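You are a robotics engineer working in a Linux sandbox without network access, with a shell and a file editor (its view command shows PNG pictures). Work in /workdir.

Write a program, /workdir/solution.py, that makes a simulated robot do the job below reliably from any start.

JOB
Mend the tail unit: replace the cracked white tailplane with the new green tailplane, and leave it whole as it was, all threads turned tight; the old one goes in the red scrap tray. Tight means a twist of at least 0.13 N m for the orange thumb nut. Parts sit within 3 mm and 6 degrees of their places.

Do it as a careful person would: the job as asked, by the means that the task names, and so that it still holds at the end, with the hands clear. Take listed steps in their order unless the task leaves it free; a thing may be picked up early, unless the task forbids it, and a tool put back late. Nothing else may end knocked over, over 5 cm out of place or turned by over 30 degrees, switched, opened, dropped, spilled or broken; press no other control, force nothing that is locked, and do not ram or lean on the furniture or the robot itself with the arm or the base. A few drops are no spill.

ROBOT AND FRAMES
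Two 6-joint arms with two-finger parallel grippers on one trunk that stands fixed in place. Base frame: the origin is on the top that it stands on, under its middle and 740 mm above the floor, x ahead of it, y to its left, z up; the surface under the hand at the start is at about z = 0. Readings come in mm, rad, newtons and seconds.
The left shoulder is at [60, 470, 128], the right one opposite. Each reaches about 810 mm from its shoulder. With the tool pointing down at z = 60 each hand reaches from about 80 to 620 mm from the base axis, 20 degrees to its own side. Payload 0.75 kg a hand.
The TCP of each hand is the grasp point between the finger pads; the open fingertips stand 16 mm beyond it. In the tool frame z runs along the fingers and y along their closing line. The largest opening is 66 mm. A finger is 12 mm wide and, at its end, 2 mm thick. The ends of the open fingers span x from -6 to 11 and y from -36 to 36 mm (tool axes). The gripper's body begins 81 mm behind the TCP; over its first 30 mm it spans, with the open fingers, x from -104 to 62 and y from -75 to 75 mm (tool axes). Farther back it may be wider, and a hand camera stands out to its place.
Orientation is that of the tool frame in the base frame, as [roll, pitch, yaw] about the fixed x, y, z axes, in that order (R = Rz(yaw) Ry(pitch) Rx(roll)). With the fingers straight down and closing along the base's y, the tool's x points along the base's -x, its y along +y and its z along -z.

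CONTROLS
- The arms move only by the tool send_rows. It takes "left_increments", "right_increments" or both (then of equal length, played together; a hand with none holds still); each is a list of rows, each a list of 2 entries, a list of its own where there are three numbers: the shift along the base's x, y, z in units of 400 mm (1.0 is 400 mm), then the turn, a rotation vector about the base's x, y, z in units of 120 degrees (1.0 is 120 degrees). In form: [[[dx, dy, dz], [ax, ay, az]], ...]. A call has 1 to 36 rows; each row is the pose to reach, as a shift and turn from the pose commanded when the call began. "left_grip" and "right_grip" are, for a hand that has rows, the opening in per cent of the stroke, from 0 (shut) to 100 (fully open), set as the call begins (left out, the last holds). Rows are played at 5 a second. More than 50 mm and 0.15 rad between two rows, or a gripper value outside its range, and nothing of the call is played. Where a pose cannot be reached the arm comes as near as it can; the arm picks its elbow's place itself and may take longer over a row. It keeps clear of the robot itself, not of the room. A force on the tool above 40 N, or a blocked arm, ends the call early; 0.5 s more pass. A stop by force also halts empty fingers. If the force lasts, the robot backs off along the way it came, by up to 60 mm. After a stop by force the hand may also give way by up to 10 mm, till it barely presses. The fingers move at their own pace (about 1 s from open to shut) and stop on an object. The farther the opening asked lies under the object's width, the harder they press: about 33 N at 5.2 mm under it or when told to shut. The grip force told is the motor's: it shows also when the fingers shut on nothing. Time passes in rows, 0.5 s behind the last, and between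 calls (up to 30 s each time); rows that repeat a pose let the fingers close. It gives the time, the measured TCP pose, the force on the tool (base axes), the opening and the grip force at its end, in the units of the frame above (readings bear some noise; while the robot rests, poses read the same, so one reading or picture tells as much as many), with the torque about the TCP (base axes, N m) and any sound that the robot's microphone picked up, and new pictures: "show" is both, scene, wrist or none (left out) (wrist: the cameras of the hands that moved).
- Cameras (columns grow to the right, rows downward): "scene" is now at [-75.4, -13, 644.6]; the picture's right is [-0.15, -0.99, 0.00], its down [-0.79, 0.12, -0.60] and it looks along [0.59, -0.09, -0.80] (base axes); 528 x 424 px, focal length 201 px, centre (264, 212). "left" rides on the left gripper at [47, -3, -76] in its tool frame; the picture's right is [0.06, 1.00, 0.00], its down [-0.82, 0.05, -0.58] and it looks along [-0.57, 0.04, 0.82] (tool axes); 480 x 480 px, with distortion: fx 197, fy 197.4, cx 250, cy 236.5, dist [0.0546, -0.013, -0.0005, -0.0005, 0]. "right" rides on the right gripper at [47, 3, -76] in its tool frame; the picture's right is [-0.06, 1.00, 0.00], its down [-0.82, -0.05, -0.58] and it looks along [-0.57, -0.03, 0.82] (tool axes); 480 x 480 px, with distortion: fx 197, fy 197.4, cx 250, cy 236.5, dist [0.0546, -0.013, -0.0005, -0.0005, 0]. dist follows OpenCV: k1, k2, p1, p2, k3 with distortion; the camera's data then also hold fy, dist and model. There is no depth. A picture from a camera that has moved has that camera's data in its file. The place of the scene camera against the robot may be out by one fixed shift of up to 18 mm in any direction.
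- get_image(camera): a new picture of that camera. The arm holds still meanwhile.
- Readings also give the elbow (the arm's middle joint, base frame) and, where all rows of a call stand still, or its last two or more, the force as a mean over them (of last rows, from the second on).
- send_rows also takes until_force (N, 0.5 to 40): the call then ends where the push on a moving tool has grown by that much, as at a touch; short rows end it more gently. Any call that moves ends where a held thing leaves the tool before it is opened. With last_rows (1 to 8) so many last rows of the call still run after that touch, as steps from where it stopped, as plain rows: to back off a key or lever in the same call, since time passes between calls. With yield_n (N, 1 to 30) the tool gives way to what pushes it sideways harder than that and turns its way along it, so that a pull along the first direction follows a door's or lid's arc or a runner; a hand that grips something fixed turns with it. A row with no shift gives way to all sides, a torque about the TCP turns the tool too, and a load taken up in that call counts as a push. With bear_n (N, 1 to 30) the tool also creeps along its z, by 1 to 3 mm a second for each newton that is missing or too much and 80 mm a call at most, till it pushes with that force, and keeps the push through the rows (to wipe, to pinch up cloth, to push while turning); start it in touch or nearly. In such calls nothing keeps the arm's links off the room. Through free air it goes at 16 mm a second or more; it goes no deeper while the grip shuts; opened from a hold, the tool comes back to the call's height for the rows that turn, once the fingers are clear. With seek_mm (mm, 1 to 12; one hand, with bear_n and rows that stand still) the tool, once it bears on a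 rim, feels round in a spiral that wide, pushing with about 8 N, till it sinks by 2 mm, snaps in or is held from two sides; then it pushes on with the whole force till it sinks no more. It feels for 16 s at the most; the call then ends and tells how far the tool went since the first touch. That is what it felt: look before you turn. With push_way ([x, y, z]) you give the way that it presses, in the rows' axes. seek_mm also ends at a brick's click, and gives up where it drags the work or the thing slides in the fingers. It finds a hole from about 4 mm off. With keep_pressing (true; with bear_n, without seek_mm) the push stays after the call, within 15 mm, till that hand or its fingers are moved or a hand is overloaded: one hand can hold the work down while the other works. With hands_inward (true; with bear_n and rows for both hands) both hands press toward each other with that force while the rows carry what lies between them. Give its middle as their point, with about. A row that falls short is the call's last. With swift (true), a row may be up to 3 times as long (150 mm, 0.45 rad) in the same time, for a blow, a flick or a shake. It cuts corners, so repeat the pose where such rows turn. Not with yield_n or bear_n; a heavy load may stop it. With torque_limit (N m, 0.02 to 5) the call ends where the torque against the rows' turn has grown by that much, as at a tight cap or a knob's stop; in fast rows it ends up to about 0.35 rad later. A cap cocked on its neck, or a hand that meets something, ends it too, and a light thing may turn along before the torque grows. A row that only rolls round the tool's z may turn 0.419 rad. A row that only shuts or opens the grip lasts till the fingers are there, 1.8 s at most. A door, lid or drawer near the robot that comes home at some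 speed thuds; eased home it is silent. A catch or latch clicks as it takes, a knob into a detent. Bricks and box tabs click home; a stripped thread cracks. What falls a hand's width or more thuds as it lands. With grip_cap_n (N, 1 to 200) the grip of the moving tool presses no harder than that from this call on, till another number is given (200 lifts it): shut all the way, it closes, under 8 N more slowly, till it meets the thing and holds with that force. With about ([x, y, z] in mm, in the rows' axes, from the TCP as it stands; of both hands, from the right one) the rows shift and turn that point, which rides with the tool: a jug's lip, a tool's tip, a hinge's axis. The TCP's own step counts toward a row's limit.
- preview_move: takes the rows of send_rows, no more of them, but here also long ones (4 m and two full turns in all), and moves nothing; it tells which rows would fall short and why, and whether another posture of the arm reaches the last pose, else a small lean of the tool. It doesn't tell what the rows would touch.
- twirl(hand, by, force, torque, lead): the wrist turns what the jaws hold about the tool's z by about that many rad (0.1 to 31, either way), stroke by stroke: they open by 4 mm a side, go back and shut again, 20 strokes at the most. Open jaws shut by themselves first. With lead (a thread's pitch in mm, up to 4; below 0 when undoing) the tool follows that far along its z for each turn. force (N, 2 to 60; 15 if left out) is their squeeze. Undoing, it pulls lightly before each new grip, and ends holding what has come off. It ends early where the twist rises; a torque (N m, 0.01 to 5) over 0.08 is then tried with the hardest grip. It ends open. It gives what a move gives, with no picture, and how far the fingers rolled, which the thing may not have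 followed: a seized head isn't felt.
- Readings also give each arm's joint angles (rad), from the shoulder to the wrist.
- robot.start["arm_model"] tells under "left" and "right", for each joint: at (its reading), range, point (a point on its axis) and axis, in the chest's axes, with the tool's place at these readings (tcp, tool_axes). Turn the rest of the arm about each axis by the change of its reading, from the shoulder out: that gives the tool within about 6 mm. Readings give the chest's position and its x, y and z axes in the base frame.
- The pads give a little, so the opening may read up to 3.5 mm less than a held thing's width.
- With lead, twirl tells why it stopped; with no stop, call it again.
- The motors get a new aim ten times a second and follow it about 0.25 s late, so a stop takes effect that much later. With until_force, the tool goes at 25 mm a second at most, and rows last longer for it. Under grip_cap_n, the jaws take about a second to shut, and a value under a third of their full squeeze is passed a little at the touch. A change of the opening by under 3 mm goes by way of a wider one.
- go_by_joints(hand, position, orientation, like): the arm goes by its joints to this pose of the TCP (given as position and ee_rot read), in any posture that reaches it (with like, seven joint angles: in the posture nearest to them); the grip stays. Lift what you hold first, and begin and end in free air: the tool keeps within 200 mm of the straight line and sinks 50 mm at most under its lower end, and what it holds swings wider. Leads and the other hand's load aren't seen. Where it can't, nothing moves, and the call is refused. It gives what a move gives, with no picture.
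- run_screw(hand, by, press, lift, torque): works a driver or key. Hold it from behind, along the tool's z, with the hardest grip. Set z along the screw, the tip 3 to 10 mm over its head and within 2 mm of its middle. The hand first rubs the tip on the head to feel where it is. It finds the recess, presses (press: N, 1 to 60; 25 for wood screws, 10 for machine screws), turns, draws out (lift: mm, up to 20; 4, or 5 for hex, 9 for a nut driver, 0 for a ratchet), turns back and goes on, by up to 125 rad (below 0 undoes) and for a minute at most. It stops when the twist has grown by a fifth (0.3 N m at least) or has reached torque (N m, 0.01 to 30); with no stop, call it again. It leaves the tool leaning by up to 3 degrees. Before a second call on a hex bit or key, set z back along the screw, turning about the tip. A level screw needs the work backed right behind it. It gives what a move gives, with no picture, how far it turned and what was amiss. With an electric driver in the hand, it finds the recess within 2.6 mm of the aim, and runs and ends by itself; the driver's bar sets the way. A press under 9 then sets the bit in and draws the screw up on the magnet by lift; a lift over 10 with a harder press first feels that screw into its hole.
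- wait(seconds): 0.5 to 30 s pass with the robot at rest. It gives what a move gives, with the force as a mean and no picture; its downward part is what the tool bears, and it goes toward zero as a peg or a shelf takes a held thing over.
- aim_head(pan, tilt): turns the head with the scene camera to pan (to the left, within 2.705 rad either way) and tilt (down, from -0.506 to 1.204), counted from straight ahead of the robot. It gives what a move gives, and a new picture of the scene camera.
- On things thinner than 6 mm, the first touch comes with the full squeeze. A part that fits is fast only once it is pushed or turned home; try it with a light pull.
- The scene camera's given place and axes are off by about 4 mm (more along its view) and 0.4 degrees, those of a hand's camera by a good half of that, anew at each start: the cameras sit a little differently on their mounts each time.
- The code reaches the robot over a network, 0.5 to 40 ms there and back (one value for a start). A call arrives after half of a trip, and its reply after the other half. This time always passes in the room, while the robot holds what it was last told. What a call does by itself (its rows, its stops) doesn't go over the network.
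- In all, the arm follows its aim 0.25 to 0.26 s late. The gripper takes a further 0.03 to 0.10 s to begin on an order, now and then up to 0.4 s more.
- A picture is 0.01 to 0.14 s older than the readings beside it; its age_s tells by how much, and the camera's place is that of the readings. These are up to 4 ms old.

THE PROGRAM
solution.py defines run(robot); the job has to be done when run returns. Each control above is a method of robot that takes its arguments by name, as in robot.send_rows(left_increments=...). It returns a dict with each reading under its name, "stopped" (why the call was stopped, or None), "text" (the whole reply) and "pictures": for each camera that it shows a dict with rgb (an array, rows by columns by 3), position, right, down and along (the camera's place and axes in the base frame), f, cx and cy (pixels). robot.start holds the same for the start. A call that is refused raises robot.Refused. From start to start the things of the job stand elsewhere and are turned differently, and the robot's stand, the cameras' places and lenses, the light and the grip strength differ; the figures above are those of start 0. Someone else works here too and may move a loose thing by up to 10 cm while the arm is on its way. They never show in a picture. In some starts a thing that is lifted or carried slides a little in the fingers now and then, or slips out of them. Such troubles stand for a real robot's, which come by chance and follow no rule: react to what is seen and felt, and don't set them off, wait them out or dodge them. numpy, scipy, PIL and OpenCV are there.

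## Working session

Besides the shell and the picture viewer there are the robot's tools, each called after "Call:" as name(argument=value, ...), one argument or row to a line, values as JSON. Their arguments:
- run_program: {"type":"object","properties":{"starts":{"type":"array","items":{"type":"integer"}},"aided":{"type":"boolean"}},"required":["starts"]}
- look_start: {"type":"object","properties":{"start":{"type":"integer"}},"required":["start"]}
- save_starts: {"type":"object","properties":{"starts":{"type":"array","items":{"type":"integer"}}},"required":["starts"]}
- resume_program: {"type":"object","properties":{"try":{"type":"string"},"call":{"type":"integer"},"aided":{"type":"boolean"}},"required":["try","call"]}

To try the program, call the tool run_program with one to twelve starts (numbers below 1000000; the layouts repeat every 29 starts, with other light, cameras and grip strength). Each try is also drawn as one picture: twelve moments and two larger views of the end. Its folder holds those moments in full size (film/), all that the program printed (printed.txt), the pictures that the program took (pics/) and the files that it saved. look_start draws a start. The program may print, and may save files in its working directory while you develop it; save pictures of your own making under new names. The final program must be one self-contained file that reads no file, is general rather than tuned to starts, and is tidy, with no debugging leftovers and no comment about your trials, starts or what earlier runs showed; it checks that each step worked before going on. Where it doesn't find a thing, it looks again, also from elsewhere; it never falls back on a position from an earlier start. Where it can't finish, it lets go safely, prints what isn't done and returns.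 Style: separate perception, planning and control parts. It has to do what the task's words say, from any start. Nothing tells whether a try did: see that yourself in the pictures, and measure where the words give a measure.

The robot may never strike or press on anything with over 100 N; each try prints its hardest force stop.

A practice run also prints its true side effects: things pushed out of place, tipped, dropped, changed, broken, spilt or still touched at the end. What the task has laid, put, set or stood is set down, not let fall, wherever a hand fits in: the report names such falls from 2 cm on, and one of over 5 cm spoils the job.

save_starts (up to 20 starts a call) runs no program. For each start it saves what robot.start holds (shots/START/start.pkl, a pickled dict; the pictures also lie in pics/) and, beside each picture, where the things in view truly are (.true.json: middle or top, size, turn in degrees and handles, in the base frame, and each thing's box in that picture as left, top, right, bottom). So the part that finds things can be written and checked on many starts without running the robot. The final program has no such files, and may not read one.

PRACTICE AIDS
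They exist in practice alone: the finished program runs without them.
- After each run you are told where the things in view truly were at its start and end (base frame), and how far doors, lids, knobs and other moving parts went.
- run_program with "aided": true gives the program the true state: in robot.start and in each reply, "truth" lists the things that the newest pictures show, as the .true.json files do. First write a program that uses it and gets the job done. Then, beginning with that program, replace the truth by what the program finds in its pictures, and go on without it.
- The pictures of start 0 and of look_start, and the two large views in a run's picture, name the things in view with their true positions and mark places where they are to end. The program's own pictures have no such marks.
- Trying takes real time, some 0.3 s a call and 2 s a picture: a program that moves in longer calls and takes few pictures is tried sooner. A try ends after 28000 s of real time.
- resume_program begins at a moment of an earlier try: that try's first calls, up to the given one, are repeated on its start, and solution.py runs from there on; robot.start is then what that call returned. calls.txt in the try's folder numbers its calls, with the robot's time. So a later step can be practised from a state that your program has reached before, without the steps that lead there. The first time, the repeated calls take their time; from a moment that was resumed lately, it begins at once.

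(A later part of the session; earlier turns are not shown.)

```bash
cd /workdir && ls && ls src runs && cat mk.sh && cat src/a_geom.py src/b_view.py
```

```text
__pycache__
core.py
data.py
exp0.py
exp1.py
exp2.py
exp3.py
exp4.py
exp5.py
explib.py
kin.py
mk.sh
pics
runs
shots
solution.py
src
start0
t1.py
t10.py
t11.py
t12.py
t13.py
t14.py
t15.py
t16.py
t17.py
t18.py
t19.py
t2.py
t20.py
t21.py
t22.py
t3.py
t4.py
t5.py
t6.py
t7.py
t8.py
t9.py
tmp
tools.py
vis.py
runs:
002_start1
004_start0
005_start0
005_start3
005_start4
006_start0
007_start0
007_start3
008_start3
009_start0
010_start0
011_start0
011_start3

src:
a_geom.py
b_view.py
c_things.py
dbg.py
e_arm.py
#!/bin/bash
cd /workdir; cat src/[a-z]_*.py src/dbg.py "$@" > solution.py; python3 -m py_compile solution.py; cat src/[a-z]_*.py > core.py
import math

import cv2
import numpy as np
from scipy import ndimage as ndi
from scipy.optimize import least_squares
from scipy.spatial import cKDTree
from scipy.spatial.transform import Rotation

# ----------------------------------------------------------------------------
# Geometry helpers (millimetres and radians; poses are 4 x 4 matrices)
# ----------------------------------------------------------------------------


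def turn(vector):
    return Rotation.from_rotvec(vector).as_matrix()


def turn_of(matrix):
    return Rotation.from_matrix(matrix).as_rotvec()


def pose(rotation=None, position=(0, 0, 0)):
    result = np.eye(4)
    if rotation is not None:
        result[:3, :3] = rotation
    result[:3, 3] = position
    return result


def flat(position, yaw=0.0):
    return pose(turn([0, 0, yaw]), position)


def downward(position, yaw=0.0, pitch=0.0):
    """A tool pose with the fingers down; at yaw 0 they close along y."""
    return pose(turn([0, 0, yaw]) @ turn([0, pitch, 0]) @ np.diag([-1.0, 1.0, -1.0]), position)


def inverse(frame):
    return pose(frame[:3, :3].T, -frame[:3, :3].T @ frame[:3, 3])


def carry(frame, points):
    return np.asarray(points, float) @ frame[:3, :3].T + frame[:3, 3]


def offset(goal, start):
    """The shift and the turn vector that lead from start to goal."""
    return np.r_[goal[:3, 3] - start[:3, 3], turn_of(goal[:3, :3] @ start[:3, :3].T)]


def displaced(frame, step):
    return pose(turn(step[3:]) @ frame[:3, :3], frame[:3, 3] + step[:3])


def shifted(frame, shift):
    return pose(frame[:3, :3], frame[:3, 3] + shift)


def raised(frame, height):
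    return shifted(frame, [0, 0, height])


def yaw_of(frame):
    return math.atan2(-frame[0, 1], frame[1, 1])


def wrapped(angle):
    return (angle + math.pi) % (2 * math.pi) - math.pi


def length(vector):
    return float(np.linalg.norm(vector))


def unit(vectors):
    return vectors / np.maximum(np.linalg.norm(vectors, axis=-1, keepdims=True), 1e-9)


def orthonormal(matrix):
    left, _, right = np.linalg.svd(matrix)
    return left @ right


# ----------------------------------------------------------------------------
# Perception: cameras
# ----------------------------------------------------------------------------

BOARD_TOP = 9.0
BOARD_HALF = np.array([140.0, 400.0])
GRID = 50.0
CAMERA_MOUNT = {
    "right": pose(turn(np.radians([-26.90, -28.55, 90.21])), [47.0, 2.6, -76.3]),
    "left": pose(turn(np.radians([-28.10, -26.45, 83.63])), [47.0, -2.6, -76.3]),
}
# Straight edges of a finger in the tool frame; y counts from the pad's face.
FINGER_EDGES = np.array([[[-1.6, 0.14, 16.0], [-23.4, 6.2, -45.0]],
                         [[9.0, 0.35, 15.8], [-1.0, 0.21, 15.5]],
                         [[17.52, 20.74, -30.0], [8.01, 2.36, 15.5]]])


def sample(image, points):
    """Bilinear look-up at pixel positions of any leading shape."""
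    points = np.asarray(points, float)
    where = [points[..., 1].ravel(), points[..., 0].ravel()]
    layers = [image] if image.ndim == 2 else np.moveaxis(image, 2, 0)
    values = np.stack([ndi.map_coordinates(layer, where, order=1, mode="nearest") for layer in layers], -1)
    return values.reshape(points.shape[:-1] + image.shape[2:])


class View:
    """One picture with its lens, and the camera's pose in the frame in use."""

    def __init__(self, picture):
        self.image = np.asarray(picture["rgb"], np.float32)
        self.focal = np.array([picture["f"], picture.get("fy", picture["f"])], float)
        self.centre = np.array([picture["cx"], picture["cy"]], float) - 0.5
        self.dist = np.array(picture.get("dist", np.zeros(5)), float)
        axes = np.column_stack([picture["right"], picture["down"], picture["along"]])
        self.pose = pose(orthonormal(axes), picture["position"])

    def rays(self, pixels):
        """Directions in the camera's own axes."""
        lens = np.array([[self.focal[0], 0, self.centre[0]], [0, self.focal[1], self.centre[1]], [0, 0, 1]])
        pixels = np.asarray(pixels, float).reshape(-1, 1, 2)
        plain = cv2.undistortPointsIter(pixels, lens, self.dist, None, None, (3, 20, 1e-6)).reshape(-1, 2)
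        return np.column_stack([plain, np.ones(len(plain))])

    def project(self, points, camera=None):
        local = carry(inverse(self.pose if camera is None else camera), points)
        depth = np.maximum(local[..., 2], 1e-3)
        x, y = local[..., 0] / depth, local[..., 1] / depth
        k1, k2, p1, p2, k3 = self.dist
        r2 = np.minimum(x * x + y * y, 4.0)
        gain = 1 + r2 * (k1 + r2 * (k2 + r2 * k3))
        bent = np.stack([x * gain + 2 * p1 * x * y + p2 * (r2 + 2 * x * x),
                         y * gain + p1 * (r2 + 2 * y * y) + 2 * p2 * x * y], -1)
        return bent * self.focal + self.centre

    def on_plane(self, pixels, height):
        """Where the pixels' rays meet the level plane at this height."""
        ways = self.rays(pixels) @ self.pose[:3, :3].T
        eye = self.pose[:3, 3]
        return eye + ways * ((height - eye[2]) / np.minimum(ways[:, 2], -1e-3))[:, None]

    def shows(self, pixels, margin=3):
        size = np.array(self.image.shape[1::-1])
        return ((pixels >= margin) & (pixels < size - margin)).all(-1)

    def outline(self, points, ways, camera=None):
        """Pixels of edge points, and the picture's normals to their directions."""
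        pixels = self.project(points, camera)
        along = unit(self.project(points + 0.1 * ways, camera) - pixels)
        return pixels, np.stack([-along[..., 1], along[..., 0]], -1)


def find_steps(layer, pixels, normals, reach):
    """Along each normal: the place where the layer rises most steeply, and that slope."""
    steps = np.arange(-reach, reach + 0.01, 0.5)
    line = pixels[:, None] + steps[None, :, None] * normals[:, None]
    beside = (normals[:, ::-1] * [-1, 1])[:, None]
    profile = sum(sample(layer, line + k * beside) for k in (-0.7, 0, 0.7)) / 3
    slope = 2 * ndi.gaussian_filter1d(profile, 1.5, axis=1, order=1, mode="nearest")
    peak = np.clip(slope.argmax(1), 1, len(steps) - 2)
    before, top, after = (slope[np.arange(len(pixels)), peak + k] for k in (-1, 0, 1))
    fraction = np.clip(0.5 * (before - after) / np.minimum(before - 2 * top + after, -1e-6), -1, 1)
    inside = (peak > 1) & (peak < len(steps) - 2)
    return pixels + (steps[peak] + 0.5 * fraction)[:, None] * normals, top * inside


def finger_outline(opening):
    points, ways = [], []
    for side in (-1, 1):
        for edge, shares in zip(FINGER_EDGES, (np.linspace(0.05, 0.8, 20), np.linspace(0.2, 0.8, 6),
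                                               np.linspace(0.2, 0.95, 16))):
            first, last = (edge + [0, opening / 2, 0]) * [1, side, 1]
            points += [first + share * (last - first) for share in shares]
            ways += [side * unit(last - first)] * len(shares)
    return np.array(points), np.array(ways)


def measure_mount(view, side, opening):
    """The hand camera's pose in the tool frame, from the open fingers' outline; None if unclear."""
    nominal = CAMERA_MOUNT[side]
    light = 16 * np.sqrt(view.image.max(2) + 1)
    soft = ndi.gaussian_filter(light, 1.5)
    points, ways = finger_outline(opening)
    across, deep = np.arange(-7.5, 7.6, 1.5), np.arange(-12, 12.1, 1.5)
    trials = np.stack(np.meshgrid(across, across, deep), -1).reshape(-1, 3) @ nominal[:3, :3].T
    pixels, normals = view.outline(points - trials[:, None], ways, nominal)
    inner = sample(soft, pixels - 3 * normals)
    score = np.clip(sample(soft, pixels + 3 * normals) - inner, -10, 40) - np.maximum(inner - 140, 0)
    step = np.r_[trials[score.sum(1).argmax()], 0, 0, 0]
    for reach in (7, 4, 3):
        pixels, normals = view.outline(points, ways, displaced(nominal, step))
        found, slope = find_steps(light, pixels, normals, reach)
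        clear = (slope > 5) & view.shows(pixels, 8)

        def misfit(trial):
            pixels, normals = view.outline(points, ways, displaced(nominal, trial))
            return np.r_[((found - pixels) * normals).sum(1) * clear, 200 * trial[3:]]

        fit = least_squares(misfit, step, loss="cauchy", f_scale=reach / 8, x_scale="jac", max_nfev=15)
        step = fit.x
    agreeing = clear & (np.abs(fit.fun[:len(points)]) < 0.6)
    return displaced(nominal, step) if agreeing.mean() > 0.65 else None


def grid_ridges(view):
    """Points on the thin light lines of the board, with their normals in the picture."""
    grey = view.image @ np.float32([0.3, 0.6, 0.1])
    gx, gy, xx, xy, yy = (ndi.gaussian_filter(grey, 1.1, order=order)
                          for order in ((0, 1), (1, 0), (0, 2), (1, 1), (2, 0)))
    spread = np.hypot(xx - yy, 2 * xy)
    sharp, blunt = (spread - xx - yy) / 2, (spread + xx + yy) / 2
    weight = np.maximum(sharp, 0)
    angle = 0.5 * np.arctan2(ndi.gaussian_filter(-2 * xy * weight, 1.5),
                             ndi.gaussian_filter((yy - xx) * weight, 1.5))
    nx, ny = np.cos(angle), np.sin(angle)
    bend = -(xx * nx * nx + 2 * xy * nx * ny + yy * ny * ny)
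    crest = (gx * nx + gy * ny) / np.maximum(bend, 1e-6)
    ridge = ((bend > np.maximum(0.8, 0.016 * ndi.gaussian_filter(grey, 3))) & (np.abs(blunt) < 0.5 * sharp)
             & (np.abs(crest) * np.maximum(np.abs(nx), np.abs(ny)) <= 0.55))
    rows, columns = np.nonzero(ridge)
    normals = np.column_stack([nx[ridge], ny[ridge]])
    points = np.column_stack([columns, rows]) + crest[ridge][:, None] * normals
    soft = cv2.GaussianBlur(view.image, (0, 0), 1.0)
    one, middle, other = (sample(soft, points + k * normals) for k in (-3.5, 0, 3.5))
    ground = (one + other) / 2
    keep = (view.shows(points, 4) & (np.abs(one - other).max(1) < 0.12 * ground.mean(1) + 3)
            & (ground[:, 2] > 0.8 * ground[:, 0]) & (ground[:, 2] > 0.7 * ground[:, 1])
            & (ground.mean(1) > 18) & ((middle - np.maximum(one, other))[:, 1] > 1.5))
    points, normals = points[keep], normals[keep]
    if len(points) < 20:
        return points[:0], normals[:0]
    pairs = cKDTree(points).query_pairs(14.0, output_type="ndarray")
    own, mate = np.r_[pairs[:, 0], pairs[:, 1]], np.r_[pairs[:, 1], pairs[:, 0]]
    dx, dy = (points[mate] - points[own]).T
    for width in (1.6, 0.9):
        in_line = ((np.abs(dx * normals[own, 0] + dy * normals[own, 1]) < width)
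                   & (np.abs((normals[own] * normals[mate]).sum(1)) > 0.9))
        count = np.bincount(own[in_line], minlength=len(points)) + 1
        mx, my, sxx, sxy, syy = (np.bincount(own[in_line], values[in_line], len(points)) / count
                                 for values in (dx, dy, dx * dx, dx * dy, dy * dy))
        sxx, sxy, syy = sxx - mx * mx, sxy - mx * my, syy - my * my
        angle = 0.5 * np.arctan2(2 * sxy, sxx - syy)
        normals = np.column_stack([-np.sin(angle), np.cos(angle)])
    keep = (count >= 7) & (sxx + syy > 8)
    return points[keep], normals[keep]


class GridFit:
    """Finds the camera's pose over the board from its grid; the expected pose settles the cell."""

    def __init__(self, view):
        self.expected = view.pose
        self.focal = view.focal.mean()
        points, normals = grid_ridges(view)
        if len(points):
            near = (np.abs(view.on_plane(points, BOARD_TOP)[:, :2]) < BOARD_HALF + 90).all(1)
            points, normals = points[near], normals[near]
        self.count = len(points)
        if self.count:
            self.rays = view.rays(points)
            self.ahead = view.rays(points + normals[:, ::-1] * [-1, 1])

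    def families(self, rotation):
        """For each point the board axis (0 or 1) along which its line runs."""
        here, ahead = self.rays @ rotation.T, self.ahead @ rotation.T
        way = np.abs(ahead[:, :2] / ahead[:, 2:] - here[:, :2] / here[:, 2:])
        return (way[:, 1] > way[:, 0]).astype(int)

    def rotation_from_directions(self):
        rotation = self.expected[:3, :3]
        planes = unit(np.cross(self.rays, self.ahead))
        for scale in (0.15, 0.1, 0.06, 0.04, 0.03, 0.02, 0.02):
            ways, normals = np.eye(3)[self.families(rotation)], planes @ rotation.T
            error, slope = (normals * ways).sum(1), np.cross(normals, ways)
            weighted = slope.T / (1 + (error / scale) ** 2) ** 2
            rotation = turn(-np.linalg.solve(weighted @ slope + 0.01 * np.eye(3), weighted @ error)) @ rotation
        return rotation

    def position_from_spacing(self, rotation):
        across = 1 - self.families(rotation)
        ways = self.rays @ rotation.T
        slopes = ways[:, :2] / -ways[:, 2:]
        heights = self.expected[2, 3] - BOARD_TOP + np.arange(-24, 24.1)
        waves = np.exp(2j * np.pi * np.outer(heights, slopes[np.arange(self.count), across]) / GRID)
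        waves /= 1 + (slopes ** 2).sum(1)
        sums = np.stack([waves[:, across == axis].sum(1) for axis in (0, 1)], 1)
        best = np.abs(sums).sum(1).argmax()
        return np.r_[-np.angle(sums[best]) * GRID / (2 * np.pi), heights[best] + BOARD_TOP]

    def refine(self, rotation, eye):
        """Returns the pose, the share of the points that agree, and the position's spread."""
        family = self.families(rotation)
        ways, index = np.eye(3)[family], (np.arange(self.count), 1 - family)
        for scale in (4, 3, 2, 1.2, 0.8, 0.5, 0.5, 0.5):
            eye[:2] -= GRID * np.round((eye[:2] - self.expected[:2, 3]) / GRID)
            rays = self.rays @ rotation.T
            line = eye + rays * ((BOARD_TOP - eye[2]) / np.minimum(rays[:, 2], -1e-3))[:, None]
            line[index] = GRID * np.round(line[index] / GRID)
            planes = np.cross(line - eye, ways)
            gain = self.focal / np.linalg.norm((planes @ rotation)[:, :2], axis=1)
            error = (planes * rays).sum(1) * gain
            slope = np.column_stack([np.cross(rays, ways), np.cross(rays, planes)]) * gain[:, None]
            usable = (np.abs(line[:, :2]) < BOARD_HALF).all(1) & (np.abs(line[index]) < BOARD_HALF[1] - 1.5 * GRID)
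            weighted = slope.T * usable / (1 + (error / scale) ** 2) ** 2
            normal = weighted @ slope + np.diag([1e-4] * 3 + [1.0] * 3)
            step = -np.linalg.solve(normal, weighted @ error)
            eye, rotation = eye + step[:3], turn(step[3:]) @ rotation
        share = (usable & (np.abs(error) < 0.7)).sum() / max(usable.sum(), 0.5 * self.count)
        return pose(rotation, eye), share, 0.5 * math.sqrt(np.trace(np.linalg.inv(normal)[:3, :3]))

    def solve(self):
        """The camera's pose, or None where the grid is not seen well enough."""
        if self.count < 120:
            return None
        aimed = self.rotation_from_directions()
        nudges = [np.zeros(3)] + [sign * 0.05 * axis for axis in np.eye(3)[:2] for sign in (1, -1)]
        for rotation in [self.expected[:3, :3]] + [turn(nudge) @ aimed for nudge in nudges]:
            found, share, spread = self.refine(rotation, self.position_from_spacing(rotation))
            step = offset(found, self.expected)
            if share > 0.85 and spread < 1.5 and abs(step[2]) < 25 and length(step[3:]) < 0.25:
                self.share, self.spread = share, spread
                return found
        return None
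```

```bash
cd /workdir && cat src/c_things.py src/e_arm.py src/dbg.py exp0.py
```

```text
# ----------------------------------------------------------------------------
# Perception: the things of the job (a thing's frame lies in the middle of its top)
# ----------------------------------------------------------------------------

NUT_HEIGHT = 14.0
PLANE_THICKNESS = 7.0
HOLES = np.array([[0.0, -26.0, 0.0], [0.0, 26.0, 0.0]])
TRAY_HEIGHT = 30.0
TRAY_FLOOR = 4.0
WORK_AREA = np.array([[-260.0, -540.0], [220.0, 540.0]])
CELL = 2.5


def ring(radius, count=48):
    angles = np.linspace(0, 2 * math.pi, count, endpoint=False)
    return radius * np.column_stack([np.cos(angles), np.sin(angles)])


def mirrored(half):
    """A counter-clockwise outline from its half on the side of positive y."""
    half = np.array(half, float)
    return np.vstack([half, half[::-1] * [1, -1]])


def hue_mask(image, hues, saturation, brightness):
    hue, strength, value = np.moveaxis(cv2.cvtColor(cv2.GaussianBlur(image, (0, 0), 0.8), cv2.COLOR_RGB2HSV), 2, 0)
    return ((hue - hues[0]) % 360 < hues[1] - hues[0]) & (strength > saturation) & (value > brightness)


def orange(image):
    return hue_mask(image, (11, 30), 0.55, 45)


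def red(image):
    return hue_mask(image, (-10, 11), 0.55, 40)


def green(image):
    return hue_mask(image, (62, 100), 0.55, 35)


def white(image):
    return ~hue_mask(image, (0, 360), 0.42, 0) & (image[..., 0] > np.maximum(image[..., 2], 105))


def dark(image):
    return cv2.GaussianBlur(image, (0, 0), 0.8).max(2) < 62


class Shape:
    """An upright prism of one colour. `contrast` weighs red, green and blue so that it stands out."""

    def __init__(self, corners, sides, colour, contrast, holes=(), painted=None):
        self.corners, self.colour, self.contrast = corners, colour, np.float32(contrast)
        points, outward, lows = [], [], []
        for number, (first, last) in enumerate(zip(corners, np.roll(corners, -1, 0))):
            count = math.ceil(length(last - first) / 4)
            points += [first + (last - first) * (k + 0.5) / count for k in range(count)]
            outward += [unit(last - first)[::-1] * [1, -1]] * count
            lows += [sides[number != painted]] * count
        for centre, radius in holes:
            points += list(centre + ring(radius, 20))
            outward += list(-ring(1.0, 20))
            lows += [sides[0]] * 20
        self.points = np.column_stack([points, np.full(len(points), sides[0])])
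        self.outward = np.column_stack([outward, np.zeros(len(points))])
        self.lows = np.array(lows)

    def edges(self, frame, eye):
        """Points of the outline as seen from the eye, and their directions."""
        facing = ((carry(inverse(frame), eye) - self.points) * self.outward).sum(1) > 0
        points = np.column_stack([self.points[:, :2], np.where(facing, self.lows, self.points[:, 2])])
        return carry(frame, points), np.cross(self.outward, [0, 0, 1]) @ frame[:3, :3].T

    def fit(self, view, guess, play, reach=8.0):
        """The frame that lays the outline on the picture's edges, or None.

        `play` tells how far each shift and turn (in the guess's axes) may differ from the guess.
        """
        layer, hidden = view.image @ self.contrast, dark(view.image)
        play = np.maximum(play, [0.01] * 3 + [1e-4] * 3)
        step = np.zeros(6)

        def placed(trial):
            return guess @ pose(turn(trial[3:]), trial[:3])

        for reach in (reach, (reach + 3) / 2, 3.0, 2.5):
            frame = placed(step)
            points, ways = self.edges(frame, view.pose[:3, 3])
            pixels, normals = view.outline(points, ways)
            found, slope = find_steps(layer, pixels, normals, reach)
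            visible = view.shows(pixels) & (sample(np.float32(hidden), pixels + 2 * normals) < 0.5)
            clear = visible & (slope > 6)
            if clear.sum() < 20:
                return None
            local = carry(inverse(frame), points)

            def misfit(trial):
                gaps = ((found - view.project(carry(placed(trial), local))) * normals).sum(1)
                return np.r_[gaps * clear, 0.3 * trial / play]

            result = least_squares(misfit, step, loss="soft_l1" if reach > 3 else "cauchy", f_scale=reach / 6,
                                   x_scale=np.minimum(play, [1, 1, 1, 0.02, 0.02, 0.02]), max_nfev=12)
            step = result.x
        agreeing = (clear & (np.abs(result.fun[:-6]) < 0.9)).sum()
        self.share = agreeing / visible.sum()
        return placed(step) if agreeing >= max(20, 0.6 * visible.sum()) else None

    def stencil(self, yaw):
        """The shape from above: 1 inside, -1 in a band around it."""
        corners = carry(flat([0, 0, 0], yaw), np.column_stack([self.corners, 0 * self.corners[:, 0]]))[:, :2] / CELL
        half = np.ceil(np.abs(corners).max(0)).astype(int) + 6
        inside = np.zeros(2 * half + 1, np.uint8)
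        cv2.fillPoly(inside, [np.int32(16 * (corners + half)[:, ::-1])], 1, shift=4)
        distance = ndi.distance_transform_edt(1 - inside)
        return np.float32(inside) - ((distance > 1.5) & (distance < 4.5))

    def search(self, view, heights, yaws):
        """The rough frame at which the shape lies level anywhere in the picture, or None."""
        colour = self.colour(view.image)
        evidence = np.float32(colour) - (~colour & ~dark(view.image))
        xs, ys = (np.arange(low, high, CELL) for low, high in WORK_AREA.T)
        best, found = 0.35, None
        for height in heights:
            pixels = view.project(np.stack(np.meshgrid(xs, ys, [height], indexing="ij"), -1)[:, :, 0])
            above = np.float32(sample(evidence, pixels) * view.shows(pixels))
            for yaw in yaws:
                stencil = self.stencil(yaw)
                scores = cv2.filter2D(above, -1, stencil, borderType=cv2.BORDER_CONSTANT) / np.abs(stencil).sum()
                row, column = np.unravel_index(scores.argmax(), scores.shape)
                if scores[row, column] > best:
                    best, found = scores[row, column], flat([xs[row], ys[column], height], yaw)
        self.score = best
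        return found


PLANE_OUTLINE = [(26, 40), (20, 127.5), (2, 130), (-11, 124), (-19, 100), (-26, 40)]
NUT = Shape(ring(10.35), (-0.25, -9.5), orange, (1, -1, 0))
OLD_PLANE = Shape(mirrored(PLANE_OUTLINE), (0, -PLANE_THICKNESS), white, (0.7, 0.3, 0))
NEW_PLANE = Shape(mirrored([(12, 128.5)] + PLANE_OUTLINE[2:]), (0, -PLANE_THICKNESS), green, (-0.5, 1, -0.5),
                  holes=[(hole[:2], 2.8) for hole in HOLES], painted=9)
TRAY = Shape(mirrored([(52.5, 150), (47.5, 155), (-47.5, 155), (-52.5, 150)]), (0, -TRAY_HEIGHT), red, (1, -1, 0))


def find_nuts(view, heights):
    """The frames of all upright nuts whose tops lie at one of these heights."""
    labels, count = ndi.label(orange(view.image))
    nuts = []
    for number in range(1, count + 1):
        rows, columns = np.nonzero(labels == number)
        if len(rows) < 25:
            continue
        fits = []
        for height in heights:
            guess = flat(view.on_plane([columns.mean(), rows.mean()], height - 5)[0] + [0, 0, 5])
            pixels = view.project(NUT.edges(guess, view.pose[:3, 3])[0])
            size = len(rows) / max(cv2.contourArea(np.float32(pixels)), 1)
            inside = ((guess[:2, 3] > WORK_AREA[0]) & (guess[:2, 3] < WORK_AREA[1])).all()
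            frame = NUT.fit(view, guess, [20, 20, 0, 0, 0, 0], 5) if inside and 0.55 < size < 1.3 else None
            if frame is not None:
                fits.append((NUT.share, frame))
        if fits:
            nuts.append(max(fits, key=lambda fit: fit[0])[1])
    return nuts


# ----------------------------------------------------------------------------
# Control: one arm
# ----------------------------------------------------------------------------

MOVING_JOINTS = [0, 1, 3, 4, 5, 6]
SHOULDER, ELBOW, WRIST = 1, 2, 5
WRIST_RANGE = 2.9
STROKE = 66.0


class Chain:
    """The arm's kinematics in the base frame."""

    def __init__(self, start, side):
        model = start["arm_model"][side]
        chest = pose(orthonormal(np.array(start["chest axes"]).T), start["chest position"])
        self.home = np.array(model["at"])[MOVING_JOINTS]
        self.axes = unit(np.array(model["axis"])[MOVING_JOINTS]) @ chest[:3, :3].T
        self.points = carry(chest, np.array(model["point"])[MOVING_JOINTS])
        self.tool = chest @ pose(orthonormal(np.array(model["tool_axes"]).T), model["tcp"])

    def forward(self, angles):
        """The tool's pose and its Jacobian."""
        frame, axes, points = np.eye(4), [], []
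        for axis, point, rotation in zip(self.axes, self.points, turn(self.axes * (angles - self.home)[:, None])):
            axes.append(frame[:3, :3] @ axis)
            points.append(carry(frame, point))
            frame = frame @ pose(rotation, point - rotation @ point)
        frame, axes = frame @ self.tool, np.array(axes)
        return frame, np.vstack([np.cross(axes, frame[:3, 3] - np.array(points)).T, axes.T])

    def solve(self, goal, angles, still_shoulder=False):
        """Joint angles for a pose. With the shoulder kept still, the tool leans a little instead."""
        angles = np.array(angles, float)
        weights = np.array([1, 1, 0.15, 25, 25, 25]) if still_shoulder else np.ones(6)
        for _ in range(25):
            frame, jacobian = self.forward(angles)
            if still_shoulder:
                jacobian[:, SHOULDER] = 0
            step = np.linalg.lstsq(jacobian * weights[:, None], offset(goal, frame) * weights, rcond=None)[0]
            angles += step / max(1.0, np.abs(step).max() / 0.4)
            angles[ELBOW] = max(angles[ELBOW], 0.3)
            if np.abs(step).max() < 1e-4:
                break
        return angles

    def command_for(self, angles, ways=0.0):
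        """What the soft joints must be told in order to end at these angles, moving these ways."""
        wrist = carry(self.forward(angles)[0], [0, 0, -150])
        reach = (length((wrist - self.points[SHOULDER])[:2]) - 400) / 100
        sag = np.array([0, -19 - 5.4 * reach, -6.9 - 1.35 * reach, 0, 0.4 + 1.1 * reach, 0])
        play = np.array([2.1, 16.5 + 4.1 * reach, 7.5, 1.0, 3.5, 2.5])
        return angles + (sag + play * ways) / 1000


class Arm:
    """Moves one hand in the board's frame.

    `error` is what the hand's camera last showed to lie between the true pose and the one
    that is read. `command` holds the joint angles of the pose that the robot aims at.
    """

    def __init__(self, robot, side):
        self.robot, self.side = robot, side
        self.chain = Chain(robot.start, side)
        self.mount = CAMERA_MOUNT[side]
        self.board = np.eye(4)
        self.error = np.zeros(6)
        self.take(robot.start)
        self.command = self.angles

    def take(self, reply):
        """Notes the readings of a reply."""
        self.reply = reply
        self.reading = pose(Rotation.from_euler("xyz", reply[self.side + "_ee_rot"]).as_matrix(),
                            reply[self.side + "_position"])
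        self.angles = self.chain.solve(self.reading, np.array(reply[self.side + "_joint angles"])[MOVING_JOINTS])
        self.opening = reply[self.side + "_grip_width"]
        self.twist = reply[self.side + "_wrist_torque"][2]
        self.stopped = reply["stopped"]
        self.seen = None

    @property
    def pose(self):
        return displaced(inverse(self.board) @ self.reading, self.error)

    def miss(self, goal):
        return offset(goal, self.pose)

    def angles_at(self, goal, near=None, still_shoulder=False):
        return self.chain.solve(self.board @ displaced(goal, -self.error), self.angles if near is None else near,
                                still_shoulder)

    def aim_anew(self):
        """In free air: aims at the present pose outright, so that the command is known exactly."""
        command = self.chain.command_for(self.angles)
        goal = self.chain.forward(command)[0]
        self.take(self.robot.go_by_joints(
            hand=self.side, position=goal[:3, 3].tolist(), like=list(self.reply[self.side + "_joint angles"]),
            orientation=Rotation.from_matrix(goal[:3, :3]).as_euler("xyz").tolist()))
        self.command = command

    def play(self, commands, opening=None, look=False, **options):
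        """Sends joint commands as rows."""
        origin = self.chain.forward(self.command)[0]
        steps = [offset(self.chain.forward(command)[0], origin) for command in commands]
        options[self.side + "_increments"] = [[(step[:3] / 400).tolist(), (step[3:] / math.radians(120)).tolist()]
                                              for step in steps]
        if opening is not None:
            options[self.side + "_grip"] = float(np.clip(100 * opening / STROKE, 0, 100))
        if look:
            options["show"] = "wrist"
        self.take(self.robot.send_rows(**options))
        self.command = self.angles if self.stopped else commands[-1]

    def path(self, goal, stride, still_shoulder):
        """Joint commands that take the tool along the straight line to the goal."""
        start = self.pose
        whole = offset(goal, start)
        count = max(1, math.ceil(max(length(whole[:3]) / stride, length(whole[3:]) / 0.09)))
        angles, commands = self.angles, []
        for number in range(1, count + 1):
            following = self.angles_at(displaced(start, whole * number / count), angles, still_shoulder)
            ways = np.clip((following - angles) * count / 0.001, -1, 1)
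            if number == 1 and count > 1:
                commands.append(self.chain.command_for(angles, ways))
            commands.append(self.chain.command_for(following, ways))
            angles = following
        return commands

    def move(self, goal, stride=22.0, still_shoulder=False, **options):
        """Goes straight to the goal; the wrist first turns the long way round where it must."""
        wrist = self.angles_at(goal)[WRIST]
        if abs(wrist) > WRIST_RANGE + 0.1:
            self.roll(wrapped(wrist) - self.angles[WRIST])
        commands = self.path(goal, stride, still_shoulder)
        while len(commands) > 34:
            self.play(commands[:34])
            if self.stopped:
                return
            commands = self.path(goal, stride, still_shoulder)
        self.play(commands + commands[-1:], **options)

    def settle(self, goal, within=0.6, height=1.5, tries=6):
        """Repeats small moves until the tool stands at the goal; tells whether it does."""
        for _ in range(tries):
            miss = self.miss(goal)
            if length(miss[:2]) < within and abs(miss[2]) < height and abs(miss[5]) < 0.012:
                return True
            self.move(goal, stride=5, still_shoulder=length(miss[:3]) < 8 and length(miss[3:5]) < 0.025)
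        return False

    def grip(self, opening, force=200, **options):
        self.play([self.command] * 2, opening=opening, grip_cap_n=force, **options)

    def roll(self, angle, pace=0.4, sink=0.0, **options):
        """Turns the wrist alone, clockwise from above. With sink, the hand leans that far down meanwhile."""
        leaning = self.angles_at(raised(self.pose, -sink), still_shoulder=True) if sink else self.angles
        held = self.chain.command_for(leaning, np.clip((leaning - self.angles) / 0.001, -1, 1))
        count = max(1, math.ceil(abs(angle) / pace))
        commands = [held + angle * share * np.eye(6)[WRIST] for share in np.linspace(0, 1, count + 1)]
        waiting = [self.command] * 2 if "opening" in options else []
        self.play(waiting + commands + commands[-1:], **options)

    def look(self):
        """A picture from where the hand rests. The grid in it renews the hand's true pose."""
        if self.seen is None:
            if self.side not in (self.reply.get("pictures") or {}):
                self.play([self.chain.command_for(self.angles)], look=True)
            view = View(self.reply["pictures"][self.side])
            view.pose = self.pose @ self.mount
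            found = GridFit(view).solve()
            view.located = found is not None
            if view.located:
                view.pose = found
                self.error = offset(found @ inverse(self.mount), inverse(self.board) @ self.reading)
            self.seen = view
        return self.seen

import pickle, traceback, time
np.set_printoptions(precision=2, suppress=True, linewidth=200)
LOG = []; NOTES = []
def note(*a):
    NOTES.append('[%d] ' % len(LOG) + ' '.join(str(x) for x in a))
class Spy:
    def __init__(self, robot):
        self._r = robot; self.start = robot.start; self.Refused = robot.Refused
        LOG.append(('start', {}, robot.start))
    def __getattr__(self, name):
        f = getattr(self._r, name)
        def g(**kw):
            r = f(**kw)
            if name != 'preview_move': LOG.append((name, kw, r))
            return r
        return g
def dump():
    pickle.dump(LOG, open('log.pkl', 'wb')); open('notes.txt', 'w').write('\n'.join(NOTES) + '\n')
def truth(r, name):
    return [t for t in (r.get('truth') or []) if name in t['name']]
def show(arm, tag, goal=None):
    p = arm.pose
    m = arm.miss(goal) if goal is not None else np.zeros(6)
    note(tag, arm.side[0], 'at', p[:3, 3], 'tilt', np.degrees(p[:2, 2]), 'yaw %.1f' % math.degrees(yaw_of(p)), 'miss', m[:3], np.degrees(m[3:]), 'F', arm.force, 'Mz', arm.reply[arm.side + '_wrist_torque'][2], 'w', arm.opening, arm.reply['stopped'], 't', arm.reply['clock'])
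def extra(r):
    return ' | '.join(l for l in r['text'].split('\n') if not any(l.startswith(k) for k in ('left_', 'right_', 'chest', 'head', 'clock', 'truth')))
def run(robot):
    try:
        experiment(Spy(robot))
    except Exception:
        note(traceback.format_exc()); print(traceback.format_exc()[-600:])
    finally:
        dump()
def setup(robot):
    arms = {s: Arm(robot, s) for s in ('left', 'right')}
    b = truth(robot.start, 'board')[0]['centre']
    for s, a in arms.items():
        a.board = flat([b[0], b[1], 0])
        m = measure_mount(View(robot.start['pictures'][s]), s, a.opening)
        note('mount', s, None if m is None else offset(m, CAMERA_MOUNT[s])[:3])
        if m is not None: a.mount = m
    return arms['left'], arms['right']
def nutlog(A, v, F, tag):
    a = fit_nut(v, F); b = fit_nut(v, F, 10)
    note('   ', tag, 'loc', v.located, 'fix', None if a is None else a[:3, 3], 'free', None if b is None else b[:3, 3], [(t['centre'], t['yaw']) for t in truth(A.reply, 'nut') + truth(A.reply, 'boom')], 'J6 %.2f' % A.angles[5])
    return a, b
def servo(A, g, within=0.4, height=1.0, tries=6, **kw):
    for i in range(tries):
        m = A.miss(g)
        if length(m[:2]) < within and abs(m[2]) < height: break
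        A.move(g, stride=6, still_shoulder=abs(m[2]) < 12, **kw)
def dq(A): return np.round(1000 * (A.command - A.angles)).astype(int)
```

```bash
cd /workdir && cat exp3.py exp4.py data.py tools.py t17.py && cat shots/0/pics/000_scene.true.json | head -120
```

```text
def nutlog(A, v, F, tag):
    a = fit_nut(v, F); b = fit_nut(v, F, 10)
    note('   ', tag, 'loc', v.located, 'fix', None if a is None else a[:3, 3], 'free', None if b is None else b[:3, 3], [t['centre'] for t in truth(A.reply, 'nut')], 'J6 %.2f' % A.angles[5])
    return a, b
def servo(A, g, within=0.4, height=1.0, tries=6, **kw):
    for i in range(tries):
        m = A.miss(g)
        if length(m[:2]) < within and abs(m[2]) < height: break
        A.move(g, stride=6, still_shoulder=abs(m[2]) < 12, **kw)
def experiment(robot):
    L, R = setup(robot)
    L.move(downward([0, 290, 230])); R.take(L.reply)
    A = R; F = flat([-20, -26, 100])
    A.move(downward([-20, -26, 170])); A.look()
    A.roll(2.9 - A.angles[5], opening=34, show='wrist'); A.look(); yaw = yaw_of(A.pose)
    A.move(downward([-20, -26, 125], yaw)); v = A.look(); F = nutlog(A, v, F, 'pre')[0]
    g = downward([F[0, 3], F[1, 3], 103], yaw); servo(A, g); v = A.look(); show(A, 'at', g); nutlog(A, v, F, 'at')
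    for i in range(12):
        g = downward([F[0, 3], F[1, 3], F[2, 3] + 3], yaw_of(A.pose)); servo(A, g, 0.6); show(A, 'centred', g)
        if i == 0:
            A.grip(0, grip_cap_n=20); show(A, 'grip', g)
            for k in range(5):
                A.roll(-0.1, pace=0.05); show(A, 'loosen', g)
            A.roll(-2.9 - A.angles[5], show='wrist')
        else:
            A.roll(-2.9 - A.angles[5], pause=6, opening=0, grip_cap_n=10, show='wrist')
        v = A.look(); show(A, 'rolled %d' % i, g); a, b = nutlog(A, v, raised(F, 0.9), 'r')
        A.roll(2.9 - A.angles[5], pause=3, opening=30, show='wrist')
        v = A.look(); show(A, 'back', g); a, b = nutlog(A, v, raised(F, 0.9), 'b')
        if b is not None: F = b
def experiment(robot):
    L, R = setup(robot)
    L.move(downward([0, 290, 230])); R.take(L.reply)
    A = R; F = flat([-20, -26, 100])
    A.move(downward([-20, -26, 170])); A.look(); A.move(downward([-20, -26, 140]))
    A.roll(2.9 - A.angles[5], opening=34)
    for s in (-1, 1):
        for i in range(8):
            A.roll(s * 0.72); show(A, 'air %s' % dq(A))
    A.roll(-A.angles[5] - 0.5, show='wrist'); v = A.look(); yaw = yaw_of(A.pose); F = nutlog(A, v, F, 'pre')[0]
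    g = downward([F[0, 3], F[1, 3], 102.8], yaw); A.move(raised(g, 6), stride=6); servo(A, g); v = A.look(); show(A, 'at', g); nutlog(A, v, F, 'at')
    A.grip(0, grip_cap_n=30); show(A, 'grip %s' % dq(A), g)
    for k in range(14):
        A.roll(0.03, pace=0.01, rest=3); show(A, 'tight %s' % dq(A), g)
        if k % 4 == 1: nutlog(A, A.look(), F, 't')
    for k in range(24):
        A.roll(-0.03, pace=0.01, rest=3); show(A, 'loose %s' % dq(A), g)
        if k % 4 == 3: nutlog(A, A.look(), F, 't')
from core import *
from tools import *
import json,glob,os
np.set_printoptions(precision=2, suppress=True, linewidth=200)
def board(s):
    t=json.load(open(f'/workdir/shots/{s%29}/pics/000_scene.true.json'))['things']
    b=[x for x in t if 'board' in x['name']][0]['centre']; return flat([b[0],b[1],0])
def views(run,locate=True):
    """(index, side, view, reply) of all hand pictures of a run"""
    s=int(run.rstrip('/').split('start')[1].split('_')[0]); B=board(s)
    L=pickle.load(open(run+'/log.pkl','rb')); out=[]
    for i,e in enumerate(L):
        r=e[-1]
        if not isinstance(r,dict): continue
        for c,p in (r.get('pictures') or {}).items():
            if c=='scene': continue
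            v=View(p); v.pose=inverse(B)@v.pose; v.located=False
            if locate:
                f=GridFit(v).solve()
                if f is not None: v.pose=f; v.located=True
            out.append((i,c,v,r))
    return out
def startviews(s):
    st=load(s); out=[]
    for c in ('left','right'):
        v=View(st['pictures'][c]); v.pose=inverse(board(s))@v.pose; f=GridFit(v).solve(); v.located=f is not None
        if v.located: v.pose=f
        out.append((0,c,v,st))
    return out
def ortho(v,centre,z,half,res=0.25):
    xs=np.arange(half[0],-half[0],-res)+centre[0]; ys=np.arange(half[1],-half[1],-res)+centre[1]
    X,Y=np.meshgrid(xs,ys,indexing='ij'); P=np.stack([X,Y,np.full_like(X,z)],-1)
    px=v.project(P).astype(np.float32)
    return np.clip(cv2.remap(v.image,px[...,0],px[...,1],cv2.INTER_CUBIC),0,255).astype(np.uint8)
import cv2, numpy as np, pickle, json
def load(s): return pickle.load(open(f'/workdir/shots/{s}/start.pkl','rb'))
def up(img, k, box=None):
    if box is not None:
        img=img[box[1]:box[3],box[0]:box[2]]
    return cv2.resize(img,None,fx=k,fy=k,interpolation=cv2.INTER_CUBIC)
def save(name,rgb): cv2.imwrite(name, cv2.cvtColor(np.ascontiguousarray(rgb),cv2.COLOR_RGB2BGR))
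def rd(name): return cv2.cvtColor(cv2.imread(name),cv2.COLOR_BGR2RGB)
def sheet(imgs,cols,name,k=1):
    h=max(i.shape[0] for i in imgs); w=max(i.shape[1] for i in imgs)
    rows=(len(imgs)+cols-1)//cols
    S=np.zeros((rows*h,cols*w,3),np.uint8)
    for n,i in enumerate(imgs): S[n//cols*h:n//cols*h+i.shape[0],n%cols*w:n%cols*w+i.shape[1]]=i
    if k!=1: S=cv2.resize(S,None,fx=k,fy=k,interpolation=cv2.INTER_AREA if k<1 else cv2.INTER_CUBIC)
    save(name,S)
def plot(series,name,W=1400,Hh=170,labels=None):
    ims=[]
    for k,ss in enumerate(series):
        im=np.full((Hh,W,3),255,np.uint8)
        ss=[np.asarray(s,float) for s in ss]
        lo=min(np.nanmin(s) for s in ss); hi=max(np.nanmax(s) for s in ss)+1e-9
        for s,c in zip(ss,[(255,0,0),(0,0,255),(0,150,0),(0,0,0)]):
            pts=np.column_stack([60+np.arange(len(s))*(W-70)/max(1,len(s)-1),Hh-8-(s-lo)/(hi-lo)*(Hh-16)]).astype(int)
            cv2.polylines(im,[pts],False,c,1,cv2.LINE_AA)
            for p in pts: cv2.circle(im,tuple(int(x) for x in p),2,c,-1)
        cv2.putText(im,'%.4g'%hi,(0,14),0,0.45,(0,0,0)); cv2.putText(im,'%.4g'%lo,(0,Hh-6),0,0.45,(0,0,0))
        if labels: cv2.putText(im,labels[k],(0,Hh//2),0,0.5,(0,0,0))
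        im[-1]=0; ims.append(im)
    sheet(ims,1,name)
import sys
from data import *
run=sys.argv[1]; idx=[int(a) for a in sys.argv[2].split(',')]; box=eval(sys.argv[3]) if len(sys.argv)>3 else (0,0,480,480); k=float(sys.argv[4]) if len(sys.argv)>4 else 1
L=pickle.load(open(run+'/log.pkl','rb')); ims=[]
for i in idx:
    r=L[i-1][2]
    for c,p in (r.get('pictures') or {}).items():
        im=np.ascontiguousarray(p['rgb'] if c=='scene' else p['rgb'][::-1,::-1]); im=up(im,k,box)
        cv2.putText(im,'%d %s'%(i,c),(4,16),0,0.55,(255,255,0),2); ims.append(im)
sheet(ims,max(1,int(1450//ims[0].shape[1])),'tmp/s.png')
{"time_s": 0.0, "things": [{"name": "new green tailplane", "centre": [345.0, 250.0, 33.0], "size": [260.0, 52.0, 7.0], "yaw": -90.0, "tilt": 0, "foot_top_z": [29.0, 36.0], "box": [135, 219, 211, 238]}, {"name": "orange thumb nut", "centre": [270.0, 26.0, 93.0], "size": [21.0, 21.0, 14.0], "yaw": -90.0, "tilt": 0, "foot_top_z": [86.0, 100.0], "box": [233, 225, 240, 233]}, {"name": "orange thumb nut", "centre": [270.0, -26.0, 93.0], "size": [21.0, 21.0, 14.0], "yaw": -90.0, "tilt": 0, "foot_top_z": [86.0, 100.0], "box": [249, 223, 256, 230]}, {"name": "cracked white tailplane", "centre": [270.0, 0.0, 82.0], "size": [260.0, 52.0, 7.0], "yaw": -90.0, "tilt": 0, "foot_top_z": [79.0, 86.0], "box": [204, 220, 284, 240]}, {"name": "tail scrap", "top": [365.0, -235.0, 13.0], "size": [304.0, 99.0], "yaw": -90.0}, {"name": "red scrap tray", "centre": [365.0, -235.0, 24.0], "size": [310.0, 105.0, 30.0], "yaw": -90.0, "tilt": 0, "foot_top_z": [9.0, 39.0], "box": [263, 193, 348, 225]}, {"name": "tail boom", "centre": [276.0, 0.0, 78.0], "size": [100.0, 243.0, 138.0], "yaw": -90.0, "tilt": 0, "foot_top_z": [9.0, 147.0], "box": [232, 189, 265, 270]}, {"name": "tail repair board",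 "centre": [290.0, 0.0, 15.0], "size": [800.0, 280.0, 29.0], "yaw": -90.0, "tilt": 0, "foot_top_z": [0.0, 29.0], "box": [118, 204, 367, 294]}, {"name": "tail leaflet", "centre": [551.0, -12.0, 133.0], "size": [420.0, 193.0, 265.0], "yaw": -88.0, "tilt": 0, "foot_top_z": [0.0, 265.0], "box": [173, 119, 295, 209]}]}
```

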